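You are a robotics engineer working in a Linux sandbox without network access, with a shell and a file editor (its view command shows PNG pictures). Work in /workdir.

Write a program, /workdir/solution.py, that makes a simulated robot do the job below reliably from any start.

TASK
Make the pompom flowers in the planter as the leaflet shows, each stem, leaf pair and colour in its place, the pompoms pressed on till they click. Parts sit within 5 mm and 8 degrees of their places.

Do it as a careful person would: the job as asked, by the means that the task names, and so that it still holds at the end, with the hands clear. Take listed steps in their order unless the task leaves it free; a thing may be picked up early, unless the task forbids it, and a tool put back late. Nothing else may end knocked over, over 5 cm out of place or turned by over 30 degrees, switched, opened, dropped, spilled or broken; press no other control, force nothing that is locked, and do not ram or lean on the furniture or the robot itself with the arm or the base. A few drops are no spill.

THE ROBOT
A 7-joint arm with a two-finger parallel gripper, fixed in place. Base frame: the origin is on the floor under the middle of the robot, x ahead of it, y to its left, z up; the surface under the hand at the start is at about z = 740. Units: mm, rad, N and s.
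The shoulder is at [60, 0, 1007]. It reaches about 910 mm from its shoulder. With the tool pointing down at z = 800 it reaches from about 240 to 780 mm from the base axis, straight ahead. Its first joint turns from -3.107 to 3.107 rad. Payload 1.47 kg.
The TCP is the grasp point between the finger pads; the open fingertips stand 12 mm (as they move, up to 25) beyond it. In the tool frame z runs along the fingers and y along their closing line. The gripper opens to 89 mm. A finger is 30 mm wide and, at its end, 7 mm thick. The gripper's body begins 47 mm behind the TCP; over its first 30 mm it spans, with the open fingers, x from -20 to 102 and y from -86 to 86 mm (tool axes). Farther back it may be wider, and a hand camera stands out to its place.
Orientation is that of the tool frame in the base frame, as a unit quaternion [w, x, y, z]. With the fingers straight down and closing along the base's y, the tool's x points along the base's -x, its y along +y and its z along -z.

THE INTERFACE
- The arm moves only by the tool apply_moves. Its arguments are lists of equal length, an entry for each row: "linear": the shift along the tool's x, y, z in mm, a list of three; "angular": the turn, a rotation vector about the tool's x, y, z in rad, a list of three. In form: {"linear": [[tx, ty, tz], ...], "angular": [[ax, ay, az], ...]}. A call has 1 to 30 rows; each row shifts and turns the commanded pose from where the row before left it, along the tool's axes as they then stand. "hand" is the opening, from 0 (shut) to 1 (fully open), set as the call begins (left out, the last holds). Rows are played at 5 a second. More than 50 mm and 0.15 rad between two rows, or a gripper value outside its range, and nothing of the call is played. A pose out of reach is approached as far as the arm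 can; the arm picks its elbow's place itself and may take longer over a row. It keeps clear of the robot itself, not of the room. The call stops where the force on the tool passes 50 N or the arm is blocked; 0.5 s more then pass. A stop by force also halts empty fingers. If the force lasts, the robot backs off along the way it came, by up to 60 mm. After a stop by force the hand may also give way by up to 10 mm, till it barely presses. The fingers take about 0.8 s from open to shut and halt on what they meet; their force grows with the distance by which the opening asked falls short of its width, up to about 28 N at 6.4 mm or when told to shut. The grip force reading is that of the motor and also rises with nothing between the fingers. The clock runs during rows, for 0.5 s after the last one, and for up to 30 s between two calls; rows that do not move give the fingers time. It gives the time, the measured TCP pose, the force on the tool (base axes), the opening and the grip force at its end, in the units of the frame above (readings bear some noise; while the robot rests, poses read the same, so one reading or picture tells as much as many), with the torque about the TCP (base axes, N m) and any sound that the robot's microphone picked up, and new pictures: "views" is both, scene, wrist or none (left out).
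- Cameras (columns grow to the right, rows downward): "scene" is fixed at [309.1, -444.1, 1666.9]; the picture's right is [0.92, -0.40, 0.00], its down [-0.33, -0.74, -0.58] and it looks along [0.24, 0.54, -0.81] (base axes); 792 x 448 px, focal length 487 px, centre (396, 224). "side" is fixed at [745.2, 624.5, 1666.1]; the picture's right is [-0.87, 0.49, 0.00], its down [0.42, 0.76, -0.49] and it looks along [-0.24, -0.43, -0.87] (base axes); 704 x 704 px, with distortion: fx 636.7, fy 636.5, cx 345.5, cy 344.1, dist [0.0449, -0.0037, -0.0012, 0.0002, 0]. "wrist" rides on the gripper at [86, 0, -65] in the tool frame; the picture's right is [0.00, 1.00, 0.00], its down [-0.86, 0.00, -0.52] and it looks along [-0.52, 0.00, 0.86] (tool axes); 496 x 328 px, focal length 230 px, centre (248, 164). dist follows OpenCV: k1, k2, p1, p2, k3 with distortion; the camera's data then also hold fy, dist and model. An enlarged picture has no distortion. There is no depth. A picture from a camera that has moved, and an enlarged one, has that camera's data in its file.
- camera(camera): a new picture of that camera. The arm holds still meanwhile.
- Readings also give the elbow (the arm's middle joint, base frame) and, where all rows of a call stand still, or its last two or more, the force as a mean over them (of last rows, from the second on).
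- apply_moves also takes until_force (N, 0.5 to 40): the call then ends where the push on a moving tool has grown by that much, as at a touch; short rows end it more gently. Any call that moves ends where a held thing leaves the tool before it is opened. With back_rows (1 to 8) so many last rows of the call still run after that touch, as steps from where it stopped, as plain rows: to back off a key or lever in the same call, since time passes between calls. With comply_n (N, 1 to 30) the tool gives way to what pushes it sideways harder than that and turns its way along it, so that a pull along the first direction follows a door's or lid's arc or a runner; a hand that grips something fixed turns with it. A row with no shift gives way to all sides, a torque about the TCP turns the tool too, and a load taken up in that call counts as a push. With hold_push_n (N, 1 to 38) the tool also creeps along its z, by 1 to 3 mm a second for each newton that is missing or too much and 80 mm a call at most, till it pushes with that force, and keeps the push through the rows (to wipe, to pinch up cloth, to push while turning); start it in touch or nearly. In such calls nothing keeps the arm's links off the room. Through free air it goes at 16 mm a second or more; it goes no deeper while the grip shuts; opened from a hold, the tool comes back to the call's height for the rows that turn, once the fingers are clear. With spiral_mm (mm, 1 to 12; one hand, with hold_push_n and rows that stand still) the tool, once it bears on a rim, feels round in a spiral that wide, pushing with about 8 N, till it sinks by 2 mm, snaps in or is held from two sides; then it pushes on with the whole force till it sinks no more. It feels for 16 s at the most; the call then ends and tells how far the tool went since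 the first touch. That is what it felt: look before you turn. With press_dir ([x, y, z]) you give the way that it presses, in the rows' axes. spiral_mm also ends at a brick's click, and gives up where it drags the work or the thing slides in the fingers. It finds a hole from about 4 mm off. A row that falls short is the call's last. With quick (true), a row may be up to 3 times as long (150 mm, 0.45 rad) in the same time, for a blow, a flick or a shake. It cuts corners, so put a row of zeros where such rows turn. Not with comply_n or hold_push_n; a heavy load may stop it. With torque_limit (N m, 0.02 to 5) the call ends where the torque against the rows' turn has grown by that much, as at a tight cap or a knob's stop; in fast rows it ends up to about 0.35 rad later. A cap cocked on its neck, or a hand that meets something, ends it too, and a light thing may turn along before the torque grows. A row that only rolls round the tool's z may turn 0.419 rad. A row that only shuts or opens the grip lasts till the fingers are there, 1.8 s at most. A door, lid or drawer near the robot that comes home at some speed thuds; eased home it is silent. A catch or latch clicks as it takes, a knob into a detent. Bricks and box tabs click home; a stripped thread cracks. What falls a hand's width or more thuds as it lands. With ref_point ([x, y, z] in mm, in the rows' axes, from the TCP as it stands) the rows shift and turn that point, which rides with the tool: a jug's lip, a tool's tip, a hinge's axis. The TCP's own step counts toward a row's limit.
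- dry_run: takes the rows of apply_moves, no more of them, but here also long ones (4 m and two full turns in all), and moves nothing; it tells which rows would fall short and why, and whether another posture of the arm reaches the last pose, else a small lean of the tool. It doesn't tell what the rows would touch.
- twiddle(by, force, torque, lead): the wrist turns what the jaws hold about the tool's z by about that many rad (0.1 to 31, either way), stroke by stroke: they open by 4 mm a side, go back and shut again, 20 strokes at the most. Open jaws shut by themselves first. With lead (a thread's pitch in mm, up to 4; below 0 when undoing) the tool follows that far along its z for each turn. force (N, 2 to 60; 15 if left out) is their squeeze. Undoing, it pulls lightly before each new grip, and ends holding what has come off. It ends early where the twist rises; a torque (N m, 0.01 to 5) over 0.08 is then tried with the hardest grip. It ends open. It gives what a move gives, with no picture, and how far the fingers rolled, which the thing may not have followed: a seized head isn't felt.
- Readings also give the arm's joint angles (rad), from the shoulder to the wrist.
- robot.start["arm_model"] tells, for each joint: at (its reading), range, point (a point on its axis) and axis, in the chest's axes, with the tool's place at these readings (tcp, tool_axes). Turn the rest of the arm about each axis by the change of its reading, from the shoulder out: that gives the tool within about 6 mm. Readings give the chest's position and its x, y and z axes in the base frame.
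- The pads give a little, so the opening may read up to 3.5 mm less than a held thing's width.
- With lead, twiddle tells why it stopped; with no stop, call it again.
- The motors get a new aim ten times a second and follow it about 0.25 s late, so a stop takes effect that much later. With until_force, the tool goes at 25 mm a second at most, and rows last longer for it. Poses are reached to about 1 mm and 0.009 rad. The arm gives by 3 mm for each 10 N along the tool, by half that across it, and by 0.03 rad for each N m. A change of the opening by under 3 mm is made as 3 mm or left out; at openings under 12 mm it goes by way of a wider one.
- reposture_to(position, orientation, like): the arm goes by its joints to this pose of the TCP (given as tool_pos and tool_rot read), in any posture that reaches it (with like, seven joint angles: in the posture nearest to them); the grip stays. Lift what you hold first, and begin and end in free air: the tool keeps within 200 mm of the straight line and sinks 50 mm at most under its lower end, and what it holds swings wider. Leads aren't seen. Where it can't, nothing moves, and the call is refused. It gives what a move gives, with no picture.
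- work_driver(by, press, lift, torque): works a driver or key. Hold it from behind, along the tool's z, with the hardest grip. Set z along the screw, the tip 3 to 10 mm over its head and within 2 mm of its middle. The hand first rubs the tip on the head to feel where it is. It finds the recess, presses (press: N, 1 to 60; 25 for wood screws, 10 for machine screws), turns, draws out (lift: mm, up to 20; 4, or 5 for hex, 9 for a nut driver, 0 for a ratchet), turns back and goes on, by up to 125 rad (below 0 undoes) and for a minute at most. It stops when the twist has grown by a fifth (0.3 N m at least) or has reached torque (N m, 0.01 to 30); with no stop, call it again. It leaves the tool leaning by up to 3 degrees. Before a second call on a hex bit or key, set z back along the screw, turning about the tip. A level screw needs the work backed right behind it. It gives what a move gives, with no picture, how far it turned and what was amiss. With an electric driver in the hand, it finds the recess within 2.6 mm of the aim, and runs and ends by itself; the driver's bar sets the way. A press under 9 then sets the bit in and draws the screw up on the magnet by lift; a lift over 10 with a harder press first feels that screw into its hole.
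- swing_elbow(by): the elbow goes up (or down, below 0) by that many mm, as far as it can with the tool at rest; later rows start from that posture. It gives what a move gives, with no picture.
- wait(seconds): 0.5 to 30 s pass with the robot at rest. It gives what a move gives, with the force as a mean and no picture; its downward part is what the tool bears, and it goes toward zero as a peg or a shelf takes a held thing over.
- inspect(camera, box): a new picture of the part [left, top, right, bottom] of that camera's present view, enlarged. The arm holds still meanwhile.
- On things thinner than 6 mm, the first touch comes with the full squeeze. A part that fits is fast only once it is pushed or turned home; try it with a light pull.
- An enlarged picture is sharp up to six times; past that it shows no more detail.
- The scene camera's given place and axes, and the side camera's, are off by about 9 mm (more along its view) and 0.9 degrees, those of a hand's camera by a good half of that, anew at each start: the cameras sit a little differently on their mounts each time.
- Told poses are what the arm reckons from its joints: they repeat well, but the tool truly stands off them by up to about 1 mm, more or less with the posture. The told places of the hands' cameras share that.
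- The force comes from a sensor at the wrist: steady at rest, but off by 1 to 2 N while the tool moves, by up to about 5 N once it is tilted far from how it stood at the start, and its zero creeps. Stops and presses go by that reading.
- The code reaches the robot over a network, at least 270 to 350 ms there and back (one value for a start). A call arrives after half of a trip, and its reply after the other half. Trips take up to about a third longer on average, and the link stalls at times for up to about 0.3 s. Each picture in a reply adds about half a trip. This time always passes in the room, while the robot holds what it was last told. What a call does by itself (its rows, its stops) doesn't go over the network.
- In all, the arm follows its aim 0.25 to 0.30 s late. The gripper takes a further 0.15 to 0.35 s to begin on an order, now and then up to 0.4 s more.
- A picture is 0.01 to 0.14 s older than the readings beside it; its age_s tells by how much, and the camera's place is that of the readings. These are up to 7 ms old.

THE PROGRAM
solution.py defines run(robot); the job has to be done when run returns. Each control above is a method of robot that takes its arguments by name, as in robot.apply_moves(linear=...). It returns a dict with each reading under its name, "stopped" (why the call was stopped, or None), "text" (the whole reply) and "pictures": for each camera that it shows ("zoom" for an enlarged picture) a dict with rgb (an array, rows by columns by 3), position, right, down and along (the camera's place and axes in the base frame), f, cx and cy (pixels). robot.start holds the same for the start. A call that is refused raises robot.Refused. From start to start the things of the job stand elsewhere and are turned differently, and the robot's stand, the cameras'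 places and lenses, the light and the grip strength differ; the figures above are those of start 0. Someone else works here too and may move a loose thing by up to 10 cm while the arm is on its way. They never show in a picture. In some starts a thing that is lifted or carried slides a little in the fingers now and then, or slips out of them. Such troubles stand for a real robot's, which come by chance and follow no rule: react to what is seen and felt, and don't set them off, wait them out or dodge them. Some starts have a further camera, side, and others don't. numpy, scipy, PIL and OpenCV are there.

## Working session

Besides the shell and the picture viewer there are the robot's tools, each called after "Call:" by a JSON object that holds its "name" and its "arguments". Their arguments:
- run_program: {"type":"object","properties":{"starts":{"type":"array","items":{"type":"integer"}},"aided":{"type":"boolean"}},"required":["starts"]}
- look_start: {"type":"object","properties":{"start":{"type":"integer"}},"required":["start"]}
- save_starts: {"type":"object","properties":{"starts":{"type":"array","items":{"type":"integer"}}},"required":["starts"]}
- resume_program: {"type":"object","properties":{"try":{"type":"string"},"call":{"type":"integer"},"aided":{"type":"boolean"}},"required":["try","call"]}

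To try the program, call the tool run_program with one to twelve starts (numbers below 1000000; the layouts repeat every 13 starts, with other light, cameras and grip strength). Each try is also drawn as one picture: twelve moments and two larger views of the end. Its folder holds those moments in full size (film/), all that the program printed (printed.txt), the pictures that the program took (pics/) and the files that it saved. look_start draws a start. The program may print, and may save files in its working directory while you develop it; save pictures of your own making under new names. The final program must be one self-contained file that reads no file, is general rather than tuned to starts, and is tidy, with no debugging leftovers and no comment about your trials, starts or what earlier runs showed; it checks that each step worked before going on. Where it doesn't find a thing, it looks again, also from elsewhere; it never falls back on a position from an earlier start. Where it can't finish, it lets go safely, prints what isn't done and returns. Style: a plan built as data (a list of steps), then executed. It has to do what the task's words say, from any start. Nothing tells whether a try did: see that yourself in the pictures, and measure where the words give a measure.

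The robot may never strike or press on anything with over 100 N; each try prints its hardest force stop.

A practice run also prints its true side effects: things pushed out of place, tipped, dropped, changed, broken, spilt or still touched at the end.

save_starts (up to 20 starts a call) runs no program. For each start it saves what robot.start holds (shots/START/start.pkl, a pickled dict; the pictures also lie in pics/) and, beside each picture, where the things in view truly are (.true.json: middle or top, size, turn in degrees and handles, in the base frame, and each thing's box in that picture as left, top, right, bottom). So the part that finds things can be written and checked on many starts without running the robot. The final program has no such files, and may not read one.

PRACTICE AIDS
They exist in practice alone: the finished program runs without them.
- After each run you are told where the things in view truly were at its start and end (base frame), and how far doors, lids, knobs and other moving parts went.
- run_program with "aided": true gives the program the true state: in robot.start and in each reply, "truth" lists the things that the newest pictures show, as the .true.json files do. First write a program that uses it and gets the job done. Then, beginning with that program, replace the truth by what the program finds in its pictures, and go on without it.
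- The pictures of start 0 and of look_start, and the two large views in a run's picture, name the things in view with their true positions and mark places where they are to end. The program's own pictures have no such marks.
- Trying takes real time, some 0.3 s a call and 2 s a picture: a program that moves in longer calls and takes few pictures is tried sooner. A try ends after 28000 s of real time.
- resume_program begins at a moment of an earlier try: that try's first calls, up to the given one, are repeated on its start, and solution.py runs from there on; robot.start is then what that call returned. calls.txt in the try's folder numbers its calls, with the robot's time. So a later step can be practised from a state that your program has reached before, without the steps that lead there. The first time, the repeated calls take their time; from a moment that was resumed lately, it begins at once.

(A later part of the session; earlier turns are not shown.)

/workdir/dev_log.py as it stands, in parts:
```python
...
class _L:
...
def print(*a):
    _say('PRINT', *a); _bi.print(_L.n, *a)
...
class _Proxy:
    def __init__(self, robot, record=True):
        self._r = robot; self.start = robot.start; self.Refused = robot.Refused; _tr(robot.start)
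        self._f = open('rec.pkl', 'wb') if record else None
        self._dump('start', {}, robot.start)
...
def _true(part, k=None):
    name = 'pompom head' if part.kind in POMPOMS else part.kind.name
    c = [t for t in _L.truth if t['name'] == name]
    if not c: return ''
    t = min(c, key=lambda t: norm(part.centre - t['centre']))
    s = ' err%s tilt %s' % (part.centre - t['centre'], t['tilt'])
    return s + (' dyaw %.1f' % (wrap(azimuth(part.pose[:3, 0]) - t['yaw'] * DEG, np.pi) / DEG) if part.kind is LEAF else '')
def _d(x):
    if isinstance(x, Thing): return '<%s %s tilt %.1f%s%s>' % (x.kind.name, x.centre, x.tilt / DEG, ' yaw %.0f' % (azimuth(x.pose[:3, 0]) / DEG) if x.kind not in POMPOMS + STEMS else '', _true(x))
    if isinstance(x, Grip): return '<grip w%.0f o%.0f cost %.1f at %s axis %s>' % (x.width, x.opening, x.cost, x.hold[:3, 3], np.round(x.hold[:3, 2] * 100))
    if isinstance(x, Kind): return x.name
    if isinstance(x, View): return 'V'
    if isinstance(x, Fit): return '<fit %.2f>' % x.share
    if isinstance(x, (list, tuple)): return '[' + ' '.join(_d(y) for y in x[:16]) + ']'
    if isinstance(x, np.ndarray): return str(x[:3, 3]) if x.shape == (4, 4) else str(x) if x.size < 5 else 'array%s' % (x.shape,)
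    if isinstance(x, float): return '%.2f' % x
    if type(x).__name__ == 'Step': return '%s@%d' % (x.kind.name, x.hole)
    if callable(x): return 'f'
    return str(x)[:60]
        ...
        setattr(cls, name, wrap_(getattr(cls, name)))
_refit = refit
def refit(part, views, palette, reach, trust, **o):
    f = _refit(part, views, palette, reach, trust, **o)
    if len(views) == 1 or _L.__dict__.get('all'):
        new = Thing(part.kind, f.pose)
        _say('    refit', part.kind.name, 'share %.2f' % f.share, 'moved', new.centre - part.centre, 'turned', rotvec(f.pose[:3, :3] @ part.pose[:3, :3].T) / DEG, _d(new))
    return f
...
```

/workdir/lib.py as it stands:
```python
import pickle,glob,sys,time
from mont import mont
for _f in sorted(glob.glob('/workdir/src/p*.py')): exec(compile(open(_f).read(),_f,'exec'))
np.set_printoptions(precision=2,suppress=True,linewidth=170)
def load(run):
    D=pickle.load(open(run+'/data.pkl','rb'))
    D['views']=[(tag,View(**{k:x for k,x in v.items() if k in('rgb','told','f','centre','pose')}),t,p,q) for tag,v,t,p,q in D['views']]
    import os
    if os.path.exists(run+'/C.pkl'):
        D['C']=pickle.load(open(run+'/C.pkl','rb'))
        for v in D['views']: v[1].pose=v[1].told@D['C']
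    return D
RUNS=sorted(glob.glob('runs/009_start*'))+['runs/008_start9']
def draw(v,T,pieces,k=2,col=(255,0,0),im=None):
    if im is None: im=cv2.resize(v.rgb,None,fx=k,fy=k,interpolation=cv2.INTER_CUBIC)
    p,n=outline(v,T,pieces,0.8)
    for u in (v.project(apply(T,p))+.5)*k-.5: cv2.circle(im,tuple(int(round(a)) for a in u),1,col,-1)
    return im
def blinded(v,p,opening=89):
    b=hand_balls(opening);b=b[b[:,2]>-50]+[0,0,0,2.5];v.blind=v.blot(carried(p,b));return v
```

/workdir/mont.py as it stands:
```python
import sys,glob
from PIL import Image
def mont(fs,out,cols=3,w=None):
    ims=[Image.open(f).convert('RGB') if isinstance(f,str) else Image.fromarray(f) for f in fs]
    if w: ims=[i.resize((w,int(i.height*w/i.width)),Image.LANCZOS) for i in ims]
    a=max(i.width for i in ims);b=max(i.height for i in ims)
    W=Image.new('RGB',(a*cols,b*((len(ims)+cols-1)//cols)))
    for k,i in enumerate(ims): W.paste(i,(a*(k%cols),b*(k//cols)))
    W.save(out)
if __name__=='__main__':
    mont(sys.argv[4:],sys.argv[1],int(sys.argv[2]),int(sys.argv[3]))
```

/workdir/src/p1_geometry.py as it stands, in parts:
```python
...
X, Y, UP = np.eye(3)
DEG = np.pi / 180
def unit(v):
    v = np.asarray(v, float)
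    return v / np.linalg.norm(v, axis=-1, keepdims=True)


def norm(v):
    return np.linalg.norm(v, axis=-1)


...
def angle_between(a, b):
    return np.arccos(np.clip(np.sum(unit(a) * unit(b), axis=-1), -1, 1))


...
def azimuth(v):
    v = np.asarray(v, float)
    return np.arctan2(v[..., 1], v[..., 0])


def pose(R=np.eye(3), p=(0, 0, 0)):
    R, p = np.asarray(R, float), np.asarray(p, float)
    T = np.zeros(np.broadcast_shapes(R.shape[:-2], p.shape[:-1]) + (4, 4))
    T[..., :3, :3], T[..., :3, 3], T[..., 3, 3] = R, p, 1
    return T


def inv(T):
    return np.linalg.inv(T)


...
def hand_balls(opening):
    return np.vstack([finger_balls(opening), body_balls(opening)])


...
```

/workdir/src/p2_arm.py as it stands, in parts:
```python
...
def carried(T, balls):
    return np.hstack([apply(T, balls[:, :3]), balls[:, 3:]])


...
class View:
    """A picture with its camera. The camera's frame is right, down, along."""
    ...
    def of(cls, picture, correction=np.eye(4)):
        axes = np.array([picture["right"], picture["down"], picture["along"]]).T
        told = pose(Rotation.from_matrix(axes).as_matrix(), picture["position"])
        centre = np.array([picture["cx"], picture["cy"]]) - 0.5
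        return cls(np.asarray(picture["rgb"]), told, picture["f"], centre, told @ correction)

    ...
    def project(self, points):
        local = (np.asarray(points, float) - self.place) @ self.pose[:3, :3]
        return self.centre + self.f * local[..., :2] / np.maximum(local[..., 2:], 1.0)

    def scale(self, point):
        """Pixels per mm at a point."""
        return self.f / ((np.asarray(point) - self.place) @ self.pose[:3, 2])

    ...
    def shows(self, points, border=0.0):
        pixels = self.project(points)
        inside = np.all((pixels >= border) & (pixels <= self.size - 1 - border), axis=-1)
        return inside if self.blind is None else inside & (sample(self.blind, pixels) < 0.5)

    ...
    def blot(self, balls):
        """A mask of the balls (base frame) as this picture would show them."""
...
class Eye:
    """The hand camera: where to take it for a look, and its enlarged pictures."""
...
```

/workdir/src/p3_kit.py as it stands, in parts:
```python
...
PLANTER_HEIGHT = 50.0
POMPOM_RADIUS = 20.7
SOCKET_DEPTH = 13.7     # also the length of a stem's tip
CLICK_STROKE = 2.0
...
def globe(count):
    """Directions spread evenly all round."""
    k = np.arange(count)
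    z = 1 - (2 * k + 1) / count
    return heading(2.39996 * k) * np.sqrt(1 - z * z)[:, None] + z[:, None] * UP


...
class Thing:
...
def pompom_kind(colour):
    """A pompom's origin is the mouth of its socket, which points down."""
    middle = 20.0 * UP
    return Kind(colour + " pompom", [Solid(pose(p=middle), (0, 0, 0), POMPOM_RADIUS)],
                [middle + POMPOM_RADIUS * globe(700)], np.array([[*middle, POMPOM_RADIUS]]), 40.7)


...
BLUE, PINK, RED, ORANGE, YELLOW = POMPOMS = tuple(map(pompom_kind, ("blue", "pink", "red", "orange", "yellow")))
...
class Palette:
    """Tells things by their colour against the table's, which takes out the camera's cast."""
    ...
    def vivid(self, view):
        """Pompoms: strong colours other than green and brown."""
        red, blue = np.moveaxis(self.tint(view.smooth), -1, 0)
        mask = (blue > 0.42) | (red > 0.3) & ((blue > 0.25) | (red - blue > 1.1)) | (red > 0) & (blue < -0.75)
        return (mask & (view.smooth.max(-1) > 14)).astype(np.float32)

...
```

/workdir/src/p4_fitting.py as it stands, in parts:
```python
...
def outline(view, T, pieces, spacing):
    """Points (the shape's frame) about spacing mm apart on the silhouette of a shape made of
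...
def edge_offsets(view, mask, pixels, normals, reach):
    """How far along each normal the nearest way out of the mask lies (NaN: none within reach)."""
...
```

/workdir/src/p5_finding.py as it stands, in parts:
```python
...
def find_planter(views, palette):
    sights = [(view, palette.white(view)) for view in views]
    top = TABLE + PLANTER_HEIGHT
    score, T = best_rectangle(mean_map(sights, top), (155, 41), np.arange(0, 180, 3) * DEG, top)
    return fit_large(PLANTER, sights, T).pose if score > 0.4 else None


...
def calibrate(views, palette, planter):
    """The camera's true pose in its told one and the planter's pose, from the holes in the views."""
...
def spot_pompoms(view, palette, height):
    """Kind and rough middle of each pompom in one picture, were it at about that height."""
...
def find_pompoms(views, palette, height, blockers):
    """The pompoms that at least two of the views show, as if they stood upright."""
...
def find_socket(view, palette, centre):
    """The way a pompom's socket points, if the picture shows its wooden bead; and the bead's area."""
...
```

```bash
cd /workdir; python - <<'EOF'
s=open('dev_log.py').read()
s=s.replace("_refit = refit\n","""_view_of = Eye.view_of
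def _vo(self, picture):
    v = _view_of(self, picture); v.n = _L.n
    if _L.rec: _pk.dump(('view', dict(n=_L.n, told=v.told, f=v.f, centre=v.centre, pose=v.pose, tool=self.arm.pose, opening=self.arm.opening, load=self.arm.load), None), _L.rec); _L.rec.flush()
    return v
Eye.view_of = _vo
_refit = refit
""")
s=s.replace("self._f = open('rec.pkl', 'wb') if record else None","self._f = _L.rec = open('rec.pkl', 'wb') if record else None")
s=s.replace("if isinstance(x, View): return 'V'","if isinstance(x, View): return 'V%d' % getattr(x, 'n', 0)")
open('dev_log.py','w').write(s)
EOF
cat >> lib.py <<'EOF'

from PIL import Image
import os
class Rec:
    def __init__(s,run):
        s.run=run if '/' in run else 'runs/'+run; s.calls=[]; s.meta={}
        f=open(s.run+'/rec.pkl','rb')
        while True:
            try: name,kw,r=pickle.load(f)
            except EOFError: break
            if name=='view': s.meta[kw['n']]=kw
            else: s.calls.append((name,kw,r))
        s.C=np.eye(4)
        if s.meta: m=s.meta[max(s.meta)]; s.C=inv(m['told'])@m['pose']
    def rgb(s,n,cam=None):
        return np.array(Image.open(glob.glob(s.run+'/pics/%03d_%s.png'%(n,cam or '*'))[0]).convert('RGB'))
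    def reply(s,n):
        r=dict(s.calls[n][2]); r['pictures']={k:{**p,'rgb':s.rgb(n,k) if n else None} for k,p in r['pictures'].items()}; return r
    def tool(s,n):
        r=s.calls[n][2];w,x,y,z=r['tool_rot'];return pose(Rotation.from_quat([x,y,z,w]).as_matrix(),r['tool_pos'])
    def view(s,n,load=True):
        r=s.reply(n); v=View.of(list(r['pictures'].values())[0],s.C); v.n=n
        b=hand_balls(r['opening']);b=b[b[:,2]>-50]
        if load and n in s.meta: b=np.vstack([b,s.meta[n]['load']])
        v.blind=v.blot(carried(s.tool(n),b+[0,0,0,2])); return v
    def pics(s,a=0,b=10**6): return [n for n,c in enumerate(s.calls) if a<=n<=b and n and c[2]['pictures']]
    def truth(s,n):
        t=s.calls[n][2].get('truth'); return t['things'] if isinstance(t,dict) else t
    def palette(s): return Palette([s.view(n) for n in s.pics()[1:5]])
    def recalibrate(s):
        P=s.pics();pal=s.palette();W=[n for n in P[1:] if s.calls[n][0]=='camera' and n<16]
        pl=find_planter([s.view(n) for n in W],pal);s.C=np.eye(4)
        s.C,s.planter=calibrate([s.view(n) for n in P if W[-1]<n<=W[-1]+12 and s.calls[n][0]=='inspect'][:5],pal,pl)
class Replay:
    """Feeds a record back to the program."""
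    class Refused(Exception): pass
    class End(BaseException): pass
    def __init__(s,rec,upto=10**6): s.rec=rec;s.n=0;s.upto=upto;s.start=rec.reply(0)
    def __getattr__(s,name):
        def call(**kw):
            s.n+=1
            if s.n>min(s.upto,len(s.rec.calls)-1) or s.rec.calls[s.n][0]!=name: raise Replay.End(s.n,name)
            return s.rec.reply(s.n)
        return call
def show(rec,ns,out='v/a.png',cols=3,w=None): mont([rec.rgb(n) for n in ns],out,cols,w)
EOF
cat > t12.py <<'EOF'
exec(open('lib.py').read())
R=Rec('016_start0');R.recalibrate();pal=R.palette()
V=[R.view(n) for n in R.pics(64,69)]
ims=[]
for v in V:
    print([(k.name,m,r) for k,m,r in spot_pompoms(v,pal,764)])
    ims+=[v.rgb]
ims+=[np.dstack([pal.vivid(v)*255]*3).astype(np.uint8) for v in V]
g=Thing(BLUE,pose(p=[570,-256,746]));f=refit(g,V,pal,8,(20,20,20,1,1,1));print(f.share,f.pose[:3,3])
mont(ims,'v/a.png',3)
EOF
python t12.py; grep -n "RAISED\|-> \[\[\] \|orient\|locate" runs/016_start[289]/log.txt | cut -c1-200
```

```text
runs/016_start2/log.txt:25:  75   205 orient <blue pompom [ 721.8 -207.1  771.6] tilt 0.0 err[-1.2 -0.1  5.6] tilt 0> [V V V] False -> None (from 62, cpu 0.3)
runs/016_start2/log.txt:26:  75   205 locate blue pompom False -> <blue pompom [ 721.8 -207.1  771.6] tilt 0.0 err[-1.2 -0.1  5.6] tilt 0> (from 56, cpu 0.7)
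runs/016_start2/log.txt:28:  96   278 orient <pink pompom [ 656.4 -349.1  770.8] tilt 52.7 err[-0.6  0.9  3.8] tilt 60> [V V V] False -> None (from 81, cpu 0.3)
runs/016_start2/log.txt:29:  96   278 locate pink pompom False -> <pink pompom [ 656.4 -349.1  770.8] tilt 52.7 err[-0.6  0.9  3.8] tilt 60> (from 75, cpu 0.8)
runs/016_start2/log.txt:30: 102   290 examine [ 531.1 -196.1  764. ] 60.72 -> [[] [V V V]] (from 96, cpu 0.4)
runs/016_start2/log.txt:38: 153   410 orient <red pompom [ 529.4 -198.5  769.5] tilt 0.0 err[-1.6 -0.5  3.5] tilt 0> [V V V] False -> None (from 153, cpu 0.0)
runs/016_start2/log.txt:39: 153   410 locate red pompom False -> <red pompom [ 529.4 -198.5  769.5] tilt 0.0 err[-1.6 -0.5  3.5] tilt 0> (from 96, cpu 7.9)
runs/016_start2/log.txt:40: 159   421 examine [ 521.8 -295.5  764. ] 60.72 -> [[] [V V V]] (from 153, cpu 0.5)
runs/016_start2/log.txt:48: 226   609 orient <orange pompom [ 521.2 -294.3  770.1] tilt 0.0 err[ 0.2 -0.3  4.1] tilt 0> [V V V] False -> None (from 207, cpu 0.5)
runs/016_start2/log.txt:49: 226   609 locate orange pompom False -> <orange pompom [ 521.2 -294.3  770.1] tilt 0.0 err[ 0.2 -0.3  4.1] tilt 0> (from 153, cpu 8.7)
runs/016_start2/log.txt:50: 232   624 examine [ 622.1 -244.8  764. ] 60.72 -> [[] [V V V]] (from 226, cpu 0.5)
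runs/016_start2/log.txt:57: 280   730 examine [ 623.5 -244.2  764. ] 60.72 -> [[] [V V V]] (from 274, cpu 0.5)
runs/016_start2/log.txt:65: 345   903 orient <yellow pompom [ 620.6 -244.1  771.6] tilt 0.0 err[-2.4  0.9  5.6] tilt 0> [V V V] False -> None (from 330, cpu 0.4)
runs/016_start2/log.txt:66: 345   903 locate yellow pompom False -> <yellow pompom [ 620.6 -244.1  771.6] tilt 0.0 err[-2.4  0.9  5.6] tilt 0> (from 226, cpu 19.3)
runs/016_start8/log.txt:25:  77   207 orient <blue pompom [ 540.2 -105.3  763.7] tilt 56.1 err[-1.8  1.7  2.7] tilt 59> [V V V] False -> None (from 62, cpu 0.3)
runs/016_start8/log.txt:26:  77   207 locate blue pompom False -> <blue pompom [ 540.2 -105.3  763.7] tilt 56.1 err[-1.8  1.7  2.7] tilt 59> (from 56, cpu 0.8)
runs/016_start8/log.txt:28: 102   300 orient <pink pompom [ 601.5 -268.1  771.3] tilt 0.0 err[-1.5  2.9  5.3] tilt 0> [V V V] False -> None (from 83, cpu 0.4)
runs/016_start8/log.txt:29: 102   300 locate pink pompom False -> <pink pompom [ 601.5 -268.1  771.3] tilt 0.0 err[-1.5  2.9  5.3] tilt 0> (from 77, cpu 0.9)
runs/016_start8/log.txt:31: 123   374 orient <red pompom [ 374.5 -348.3  764.4] tilt 81.1 err[0.5 0.7 3.4] tilt 90> [V V V] False -> None (from 108, cpu 0.3)
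runs/016_start8/log.txt:32: 123   374 locate red pompom False -> <red pompom [ 374.5 -348.3  764.4] tilt 81.1 err[0.5 0.7 3.4] tilt 90> (from 102, cpu 0.8)
runs/016_start8/log.txt:33: 129   385 examine [ 554.9 -457.6  764. ] 60.72 -> [[] [V V V]] (from 123, cpu 0.5)
runs/016_start8/log.txt:40: 188   557 orient <orange pompom [ 554.8 -460.   764.5] tilt 0.0 err[-0.2  3.   3.5] tilt 59> [V V V] False -> None (from 174, cpu 0.4)
runs/016_start8/log.txt:41: 188   557 locate orange pompom False -> <orange pompom [ 554.8 -460.   764.5] tilt 0.0 err[-0.2  3.   3.5] tilt 59> (from 123, cpu 10.3)
runs/016_start8/log.txt:42: 194   571 examine [724.5 -76.  764. ] 60.72 -> [[] [V V V]] (from 188, cpu 0.5)
runs/016_start8/log.txt:48: 236   676 examine [726.  -75.6 764. ] 60.72 -> [[] [V V V]] (from 230, cpu 0.5)
runs/016_start8/log.txt:59: 316   872 examine [724.3 -76.2 764. ] 60.72 -> [[] [V V V]] (from 310, cpu 0.6)
runs/016_start8/log.txt:60: 316   872 locate yellow pompom False RAISED Trouble('no yellow pompom is found')
runs/016_start8/log.txt:66:    finder.locate(kind, False)
runs/016_start8/log.txt:71:  File "solution.py", line 1371, in locate
runs/016_start9/log.txt:23:  53   125 examine [ 632.9 -404.   764. ] 60.72 -> [[] [V V V]] (from 47, cpu 0.5)
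runs/016_start9/log.txt:31: 117   311 orient <blue pompom [ 633.7 -400.4  771.8] tilt 0.0 err[1.7 1.6 5.8] tilt 0> [V V V] False -> None (from 104, cpu 0.3)
runs/016_start9/log.txt:32: 117   311 locate blue pompom False -> <blue pompom [ 633.7 -400.4  771.8] tilt 0.0 err[1.7 1.6 5.8] tilt 0> (from 47, cpu 9.2)
runs/016_start9/log.txt:34: 129   347 orient <pink pompom [ 575.2 -169.9  763.9] tilt 83.3 err[ 1.2 -0.9  2.9] tilt 90> [V V V] False -> None (from 123, cpu 0.1)
runs/016_start9/log.txt:35: 129   347 locate pink pompom False -> <pink pompom [ 575.2 -169.9  763.9] tilt 83.3 err[ 1.2 -0.9  2.9] tilt 90> (from 117, cpu 0.6)
runs/016_start9/log.txt:36: 129   347 examine [ 779.8 -341.1  764. ] 60.72 RAISED Trouble('no clear way')
runs/016_start9/log.txt:37: 129   347 locate red pompom False RAISED Trouble('no clear way')
runs/016_start9/log.txt:43:    finder.locate(kind, False)
runs/016_start9/log.txt:48:  File "solution.py", line 1363, in locateTraceback (most recent call last):
  File "/workdir/t12.py", line 2, in <module>
    R=Rec('016_start0');R.recalibrate();pal=R.palette()
                        ~~~~~~~~~~~~~^^
  File "<string>", line 51, in recalibrate
  File "<string>", line 49, in palette
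  File "<string>", line 42, in view
  File "<string>", line 38, in reply
  File "<string>", line 36, in rgb
IndexError: list index out of range
```

View /workdir/v/a.png

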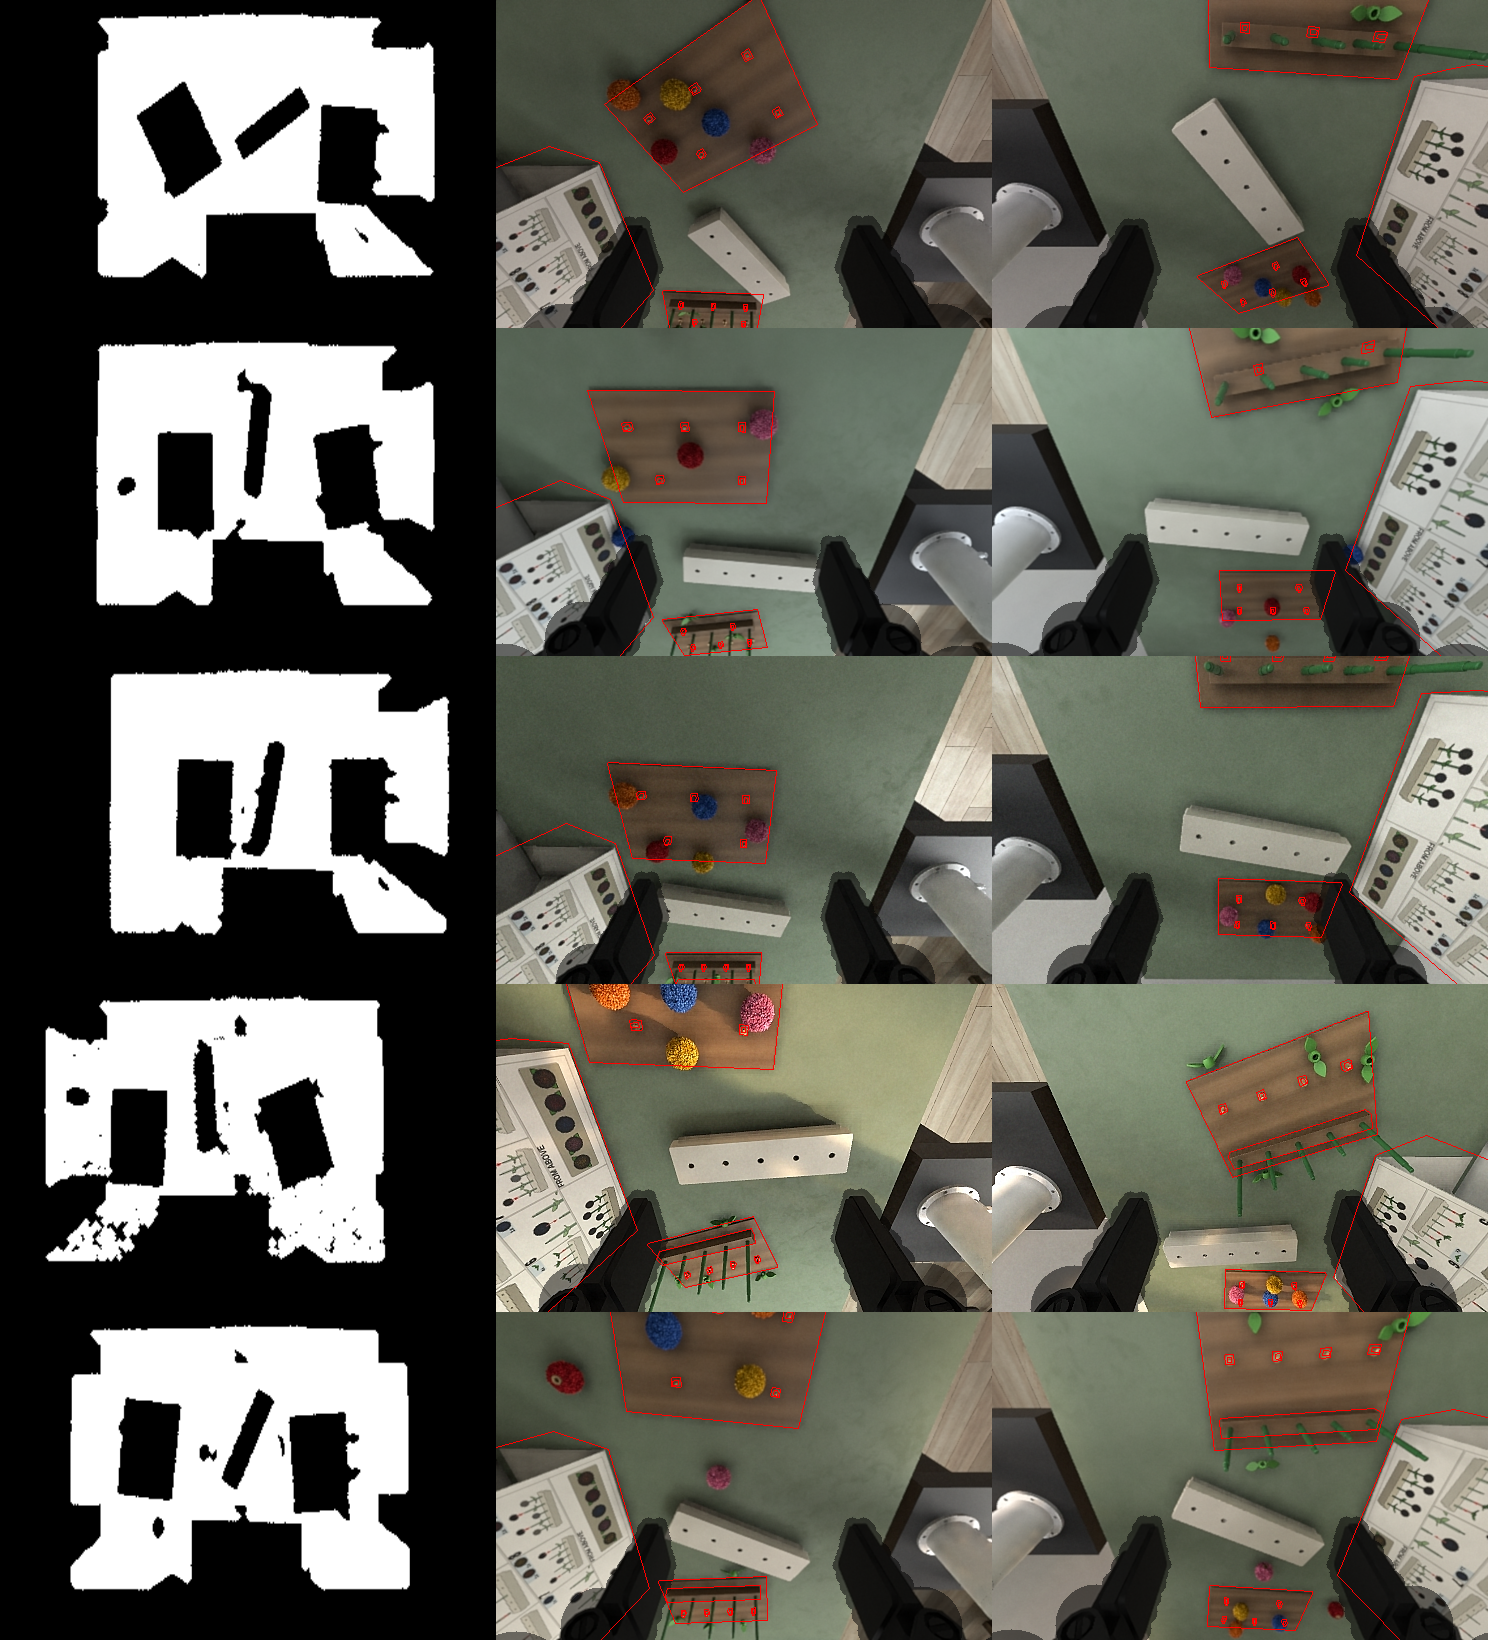

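```bash
cd /workdir; ls runs/016_start0/pics | grep png | head -14 | tr '\n' ' '; head -12 runs/016_start0/calls.txt | tr '\n' ';'; python - <<'EOF'
exec(open('lib.py').read())
R=Rec('016_start0');print(R.pics()[:14],[c[0] for c in R.calls[:12]])
EOF
```

```text
000_scene.png 000_side.png 000_wrist.png 001_wrist.png 005_wrist.png 007_wrist.png 010_wrist.png 012_wrist.png 016_zoom.png 019_zoom.png 021_zoom.png 024_zoom.png 026_zoom.png 029_zoom.png 1 0.2 s camera;2 2.7 s reposture_to;3 9.2 s apply_moves;4 9.6 s camera;5 13.6 s apply_moves;6 13.9 s camera;7 20.5 s apply_moves;8 20.9 s camera;9 25.1 s apply_moves;10 25.4 s camera;11 30.4 s apply_moves;12 34.5 s apply_moves;[1, 4, 6, 8, 10, 13, 15, 17, 19, 21, 23, 25, 27, 29] ['start', 'camera', 'reposture_to', 'apply_moves', 'camera', 'apply_moves', 'camera', 'apply_moves', 'camera', 'apply_moves', 'camera', 'apply_moves']
```

```bash
cd /workdir; python - <<'EOF'
s=open('lib.py').read()
s=s.replace("""        return np.array(Image.open(glob.glob(s.run+'/pics/%03d_%s.png'%(n,cam or '*'))[0]).convert('RGB'))""","""        if not hasattr(s,'files'):
            fs=sorted(glob.glob(s.run+'/pics/*.png'),key=lambda f:int(os.path.basename(f).split('_')[0]))
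            fs=[f for f in fs if int(os.path.basename(f).split('_')[0])>0]; ns=s.pics()
            if len(fs)!=len(ns): print('pics',len(fs),'calls with pictures',len(ns))
            s.files=dict(zip(ns,fs))
        return np.array(Image.open(s.files[n]).convert('RGB'))""")
open('lib.py','w').write(s)
EOF
python t12.py
```

```text
Traceback (most recent call last):
  File "/workdir/t12.py", line 2, in <module>
    R=Rec('016_start0');R.recalibrate();pal=R.palette()
                        ~~~~~~~~~~~~~^^
  File "<string>", line 56, in recalibrate
  File "<string>", line 54, in palette
  File "<string>", line 48, in view
KeyError: 'opening'
```

View /workdir/v/a.png

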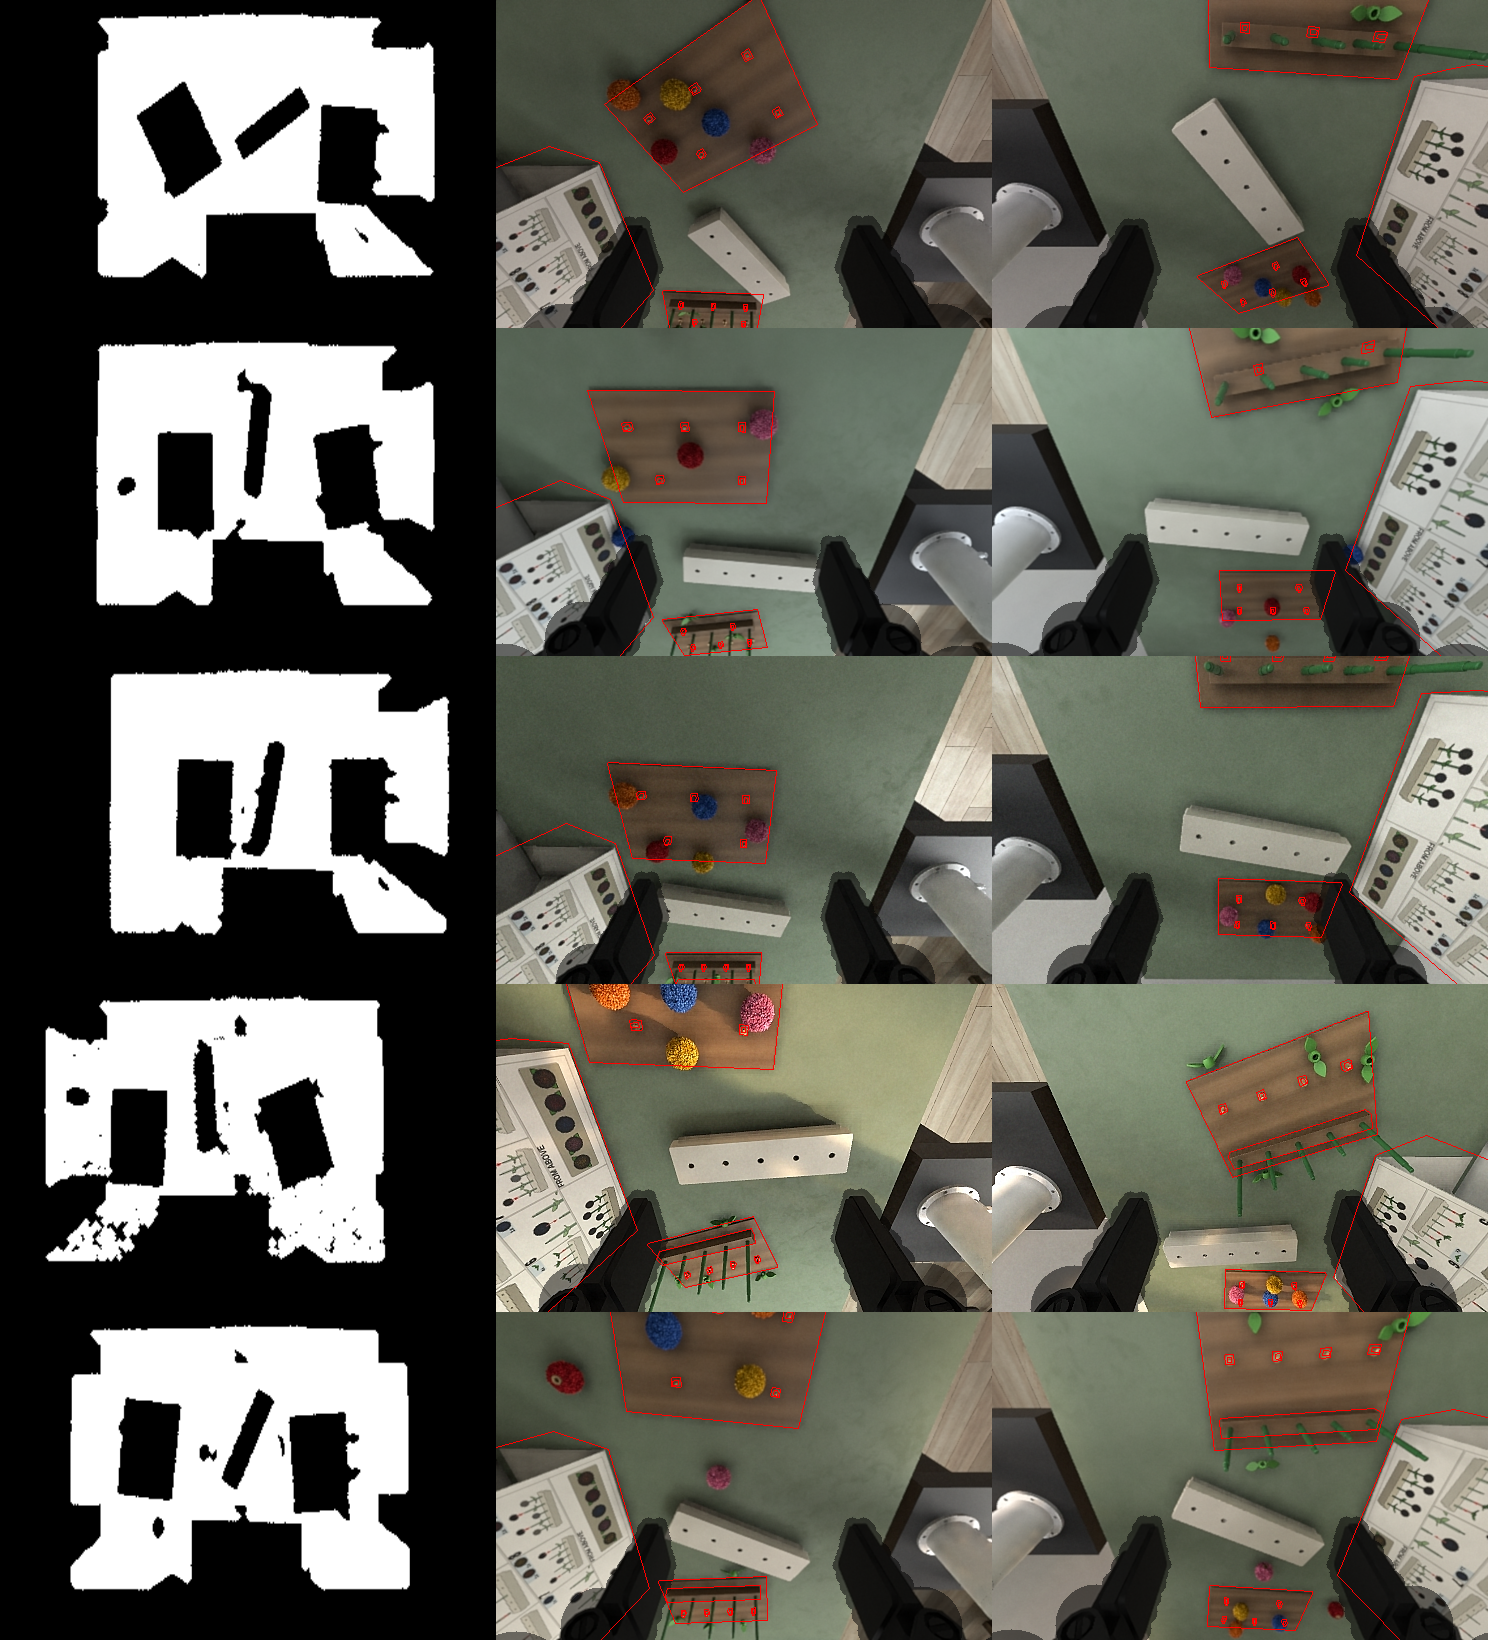

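```bash
cd /workdir; rm v/a.png; python - <<'EOF'
s=open('lib.py').read()
s=s.replace("""    def tool(s,n):
        r=s.calls[n][2];""","""    def last(s,n):
        while 'opening' not in s.calls[n][2]: n-=1
        return s.calls[n][2]
    def tool(s,n):
        r=s.last(n);""").replace("b=hand_balls(r['opening'])","b=hand_balls(s.last(n)['opening'])")
open('lib.py','w').write(s)
EOF
python t12.py
```

```text
[('blue pompom', array([ 569.23, -257.2 ,  764.  ]), np.float64(60.00833275470999)), ('yellow pompom', array([ 623.53, -302.54,  764.  ]), np.float64(54.12947441089743)), ('pink pompom', array([ 490.96, -214.68,  764.  ]), np.float64(40.024992192379))]
[('blue pompom', array([ 568.63, -256.15,  764.  ]), np.float64(60.30754513325841))]
[('blue pompom', array([ 569.86, -254.94,  764.  ]), np.float64(59.77457653551382)), ('yellow pompom', array([ 629.63, -294.42,  764.  ]), np.float64(52.03844732503075)), ('pink pompom', array([ 493.88, -208.11,  764.  ]), np.float64(49.4064773081425))]
0.5031446540880503 [ 571.05 -256.85  749.1 ]
```

View /workdir/v/a.png

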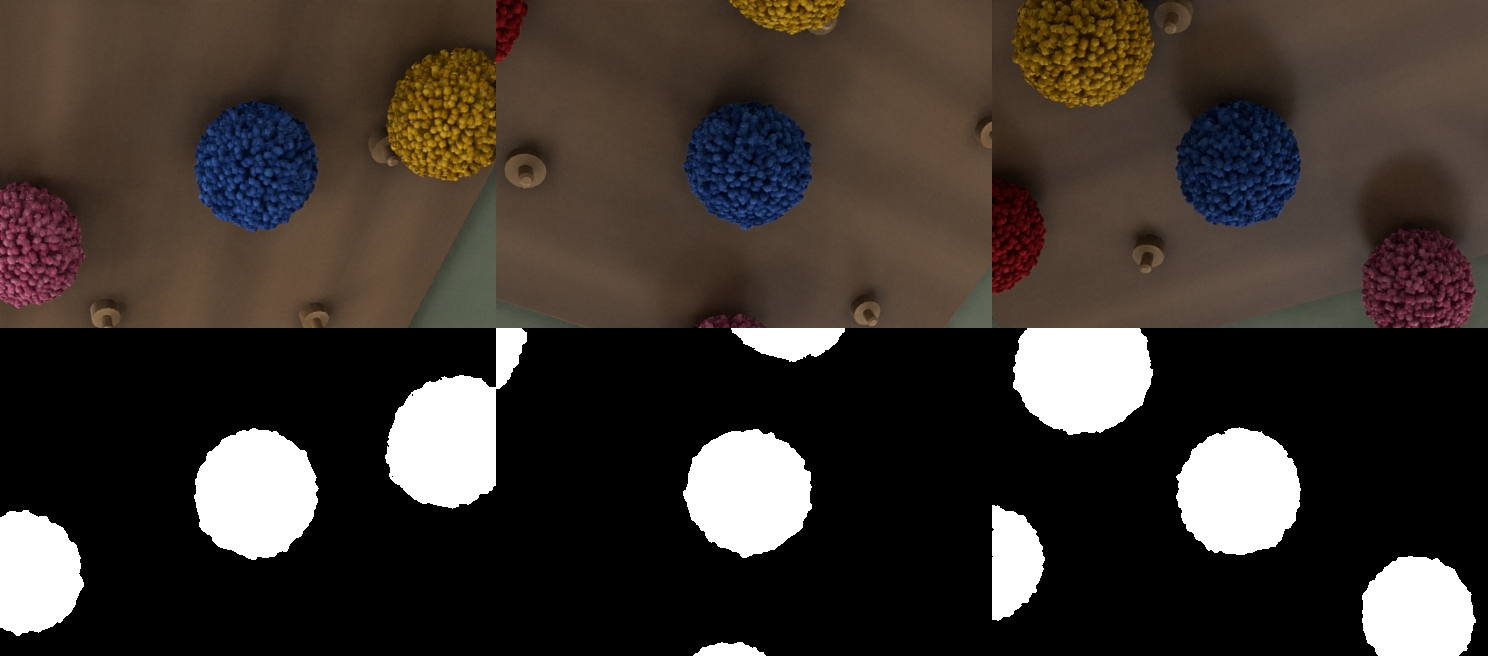

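```bash
cd /workdir; cat > t13.py <<'EOF'
exec(open('lib.py').read())
import re
def circ(V,pal,c):
    # joint fit of centre and radius
    x=np.r_[c,22.]
    for it in range(5):
        J=[];m=[]
        for v in V:
            p,n=outline(v,pose(p=x[:3]),[x[3]*globe(1500)],1.0);p=p+x[:3];ok=v.shows(p,2);p,n=p[ok],n[ok]
            px,sc=v.project(p),v.scale(p);o=edge_offsets(v,pal.vivid(v),px,n,3*sc.mean())/sc
            fl=np.sum(n*(px-v.centre),1,keepdims=True)/v.f;ow=np.hstack([n,-fl])@v.pose[:3,:3].T;g=np.isfinite(o)
            J.append(np.c_[ow,norm(ow)][g]);m.append(o[g])
        J=np.vstack(J);m=np.concatenate(m);x+=np.linalg.lstsq(J,m,rcond=None)[0]
    return x,m.std()
for run in ('016_start0','016_start2','016_start8','016_start9'):
    R=Rec(run);R.recalibrate();pal=R.palette()
    for l in open(R.run+'/log.txt'):
        m=re.match(r' *(\d+) +\d+ examine \[(.*?)\] 60.72 -> .*from (\d+)',l)
        if m:
            c=np.array(m[2].split(),float);ns=R.pics(int(m[3])+1,int(m[1]));V=[R.view(n) for n in ns]
            t=min([t for t in R.truth(ns[0]) if t['name']=='pompom head'],key=lambda t:norm(c-t['centre']))
            x,s=circ(V,pal,np.array(t['centre'],float));print(run[4:],ns[0],x[:3]-t['centre'],'r %.2f sd %.2f'%(x[3],s),t['tilt'])
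EOF
python t13.py
```

```text
start0 65 [-0.19  0.79 -0.18] r 22.62 sd 0.46 0
start0 115 [-0.12  0.55 -0.2 ] r 22.70 sd 0.48 0
start0 163 [-0.27  0.93 -0.12] r 22.66 sd 0.43 0
start0 205 [-0.16  0.36  0.23] r 22.70 sd 0.47 0
start2 58 [-0.34 -0.23  0.19] r 22.65 sd 0.44 0
start2 77 [-0.38  0.23 -0.18] r 22.55 sd 0.54 60
start2 98 [-0.46 -0.11 -0.01] r 22.56 sd 0.44 0
start2 148 [-0.55 -0.47 -0.01] r 22.56 sd 0.48 0
start2 155 [-0.81 -0.22 -0.05] r 22.53 sd 0.48 0
start2 203 [-0.51 -0.21  0.31] r 22.54 sd 0.49 0
start2 228 [-0.99 -0.14  0.16] r 22.62 sd 0.50 0
start2 276 [-1.11 -0.17  0.86] r 22.57 sd 0.49 0
start2 326 [-0.9  -0.17  0.57] r 22.59 sd 0.48 0
start8 58 [-1.34  1.93 -0.33] r 22.55 sd 0.52 59
start8 79 [-0.69  1.31  0.02] r 22.69 sd 0.49 0
start8 104 [-0.29  1.24  0.21] r 22.21 sd 0.60 90
start8 125 [-0.33  1.26 -0.55] r 22.51 sd 0.45 59
start8 170 [-0.13  1.14 -1.14] r 22.53 sd 0.43 59
start8 190 [-1.59  1.19 -0.13] r 22.48 sd 0.44 147
start8 232 [-1.51  1.5  -0.04] r 22.55 sd 0.47 147
start8 312 [-1.27  1.13 -0.45] r 22.52 sd 0.51 147
start9 49 [ 0.98 -0.23  0.88] r 22.69 sd 0.50 0
start9 100 [ 1.14 -0.38  0.51] r 22.67 sd 0.45 0
start9 119 [ 0.93 -0.54 -0.27] r 22.44 sd 0.67 90
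```

```bash
cd /workdir; python - <<'EOF'
p='src/p3_kit.py'; s=open(p).read()
s=s.replace("POMPOM_RADIUS = 20.7\n","POMPOM_RADIUS, FLUFF_RADIUS = 20.7, 22.6    # as felt and as seen\n")
s=s.replace("[middle + POMPOM_RADIUS * globe(700)], np.array([[*middle, POMPOM_RADIUS]]), 40.7)","[middle + FLUFF_RADIUS * globe(900)], np.array([[*middle, FLUFF_RADIUS]]), 40.7)")
open(p,'w').write(s)
EOF
cat > t14.py <<'EOF'
exec(open('lib.py').read())
import re
ims=[]
for run in ('016_start2','016_start8','016_start9'):
    R=Rec(run);R.recalibrate();pal=R.palette()
    for l in open(R.run+'/log.txt'):
        m=re.match(r' *(\d+) +\d+ orient <(\w+) pompom \[(.*?)\].*tilt (\d+)>.*from (\d+)',l)
        if m and int(m[4]):
            c=np.array(m[3].split(),float);ns=R.pics(0,int(m[5]))[-3:];V=[R.view(n) for n in ns]
            P=[p for p in find_pompoms(V,pal,764,[]) if p.kind.name.startswith(m[2])][0];c=P.centre
            V+=[R.view(n) for n in R.pics(int(m[5])+1,int(m[1]))]
            o=[]
            for v in V:
                s,a=find_socket(v,pal,c);d=unit(v.place-c)
                o.append('%d(%.0f,%.0f):'%(v.n,azimuth(d)/DEG,np.arcsin(d[2])/DEG)+('-' if s is None else '%.0f[az %.0f t %.0f]'%(a,azimuth(s)/DEG,angle_between(s,-UP)/DEG)))
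                if v.n>ns[-1] or a>5:
                    u=v.project(c).astype(int);k=int(27*v.scale(c));im=cv2.getRectSubPix(v.rgb,(2*k,2*k),(float(u[0]),float(u[1])));im=cv2.resize(im,(200,200));cv2.putText(im,'%d %.0f'%(v.n,a),(3,15),0,.5,(255,255,255));ims.append(im)
            print(run[4:],m[2],m[4],*o)
mont(ims,'v/a.png',7)
EOF
python t14.py
```

```text
start2 pink 60 77(59,50):- 79(-31,77):- 81(-149,63):- 84(-149,18):- 87(-109,18):- 90(52,26):- 93(72,18):- 96(131,18):86[az 144 t 62]
start8 blue 59 58(60,51):- 60(-1,64):- 62(-90,50):- 65(-110,18):59[az -86 t 63] 68(-50,18):46[az -86 t 64] 71(-130,18):30[az -89 t 64] 75(130,18):- 77(110,18):-
start8 red 90 104(-30,50):- 106(-89,63):20[az -112 t 99] 108(29,63):- 111(50,18):- 114(69,18):- 118(169,18):1[az -126 t 87] 120(-170,18):62[az -119 t 92] 123(-111,26):135[az -114 t 92]
start8 orange 59 170(32,63):- 172(90,50):- 174(149,63):- 177(129,18):- 181(-171,18):- 185(51,18):- 188(70,18):-
start9 pink 90 119(-90,51):- 121(1,50):- 123(60,50):57[az 81 t 96] 126(40,26):71[az 82 t 92] 129(120,18):111[az 86 t 91]
```

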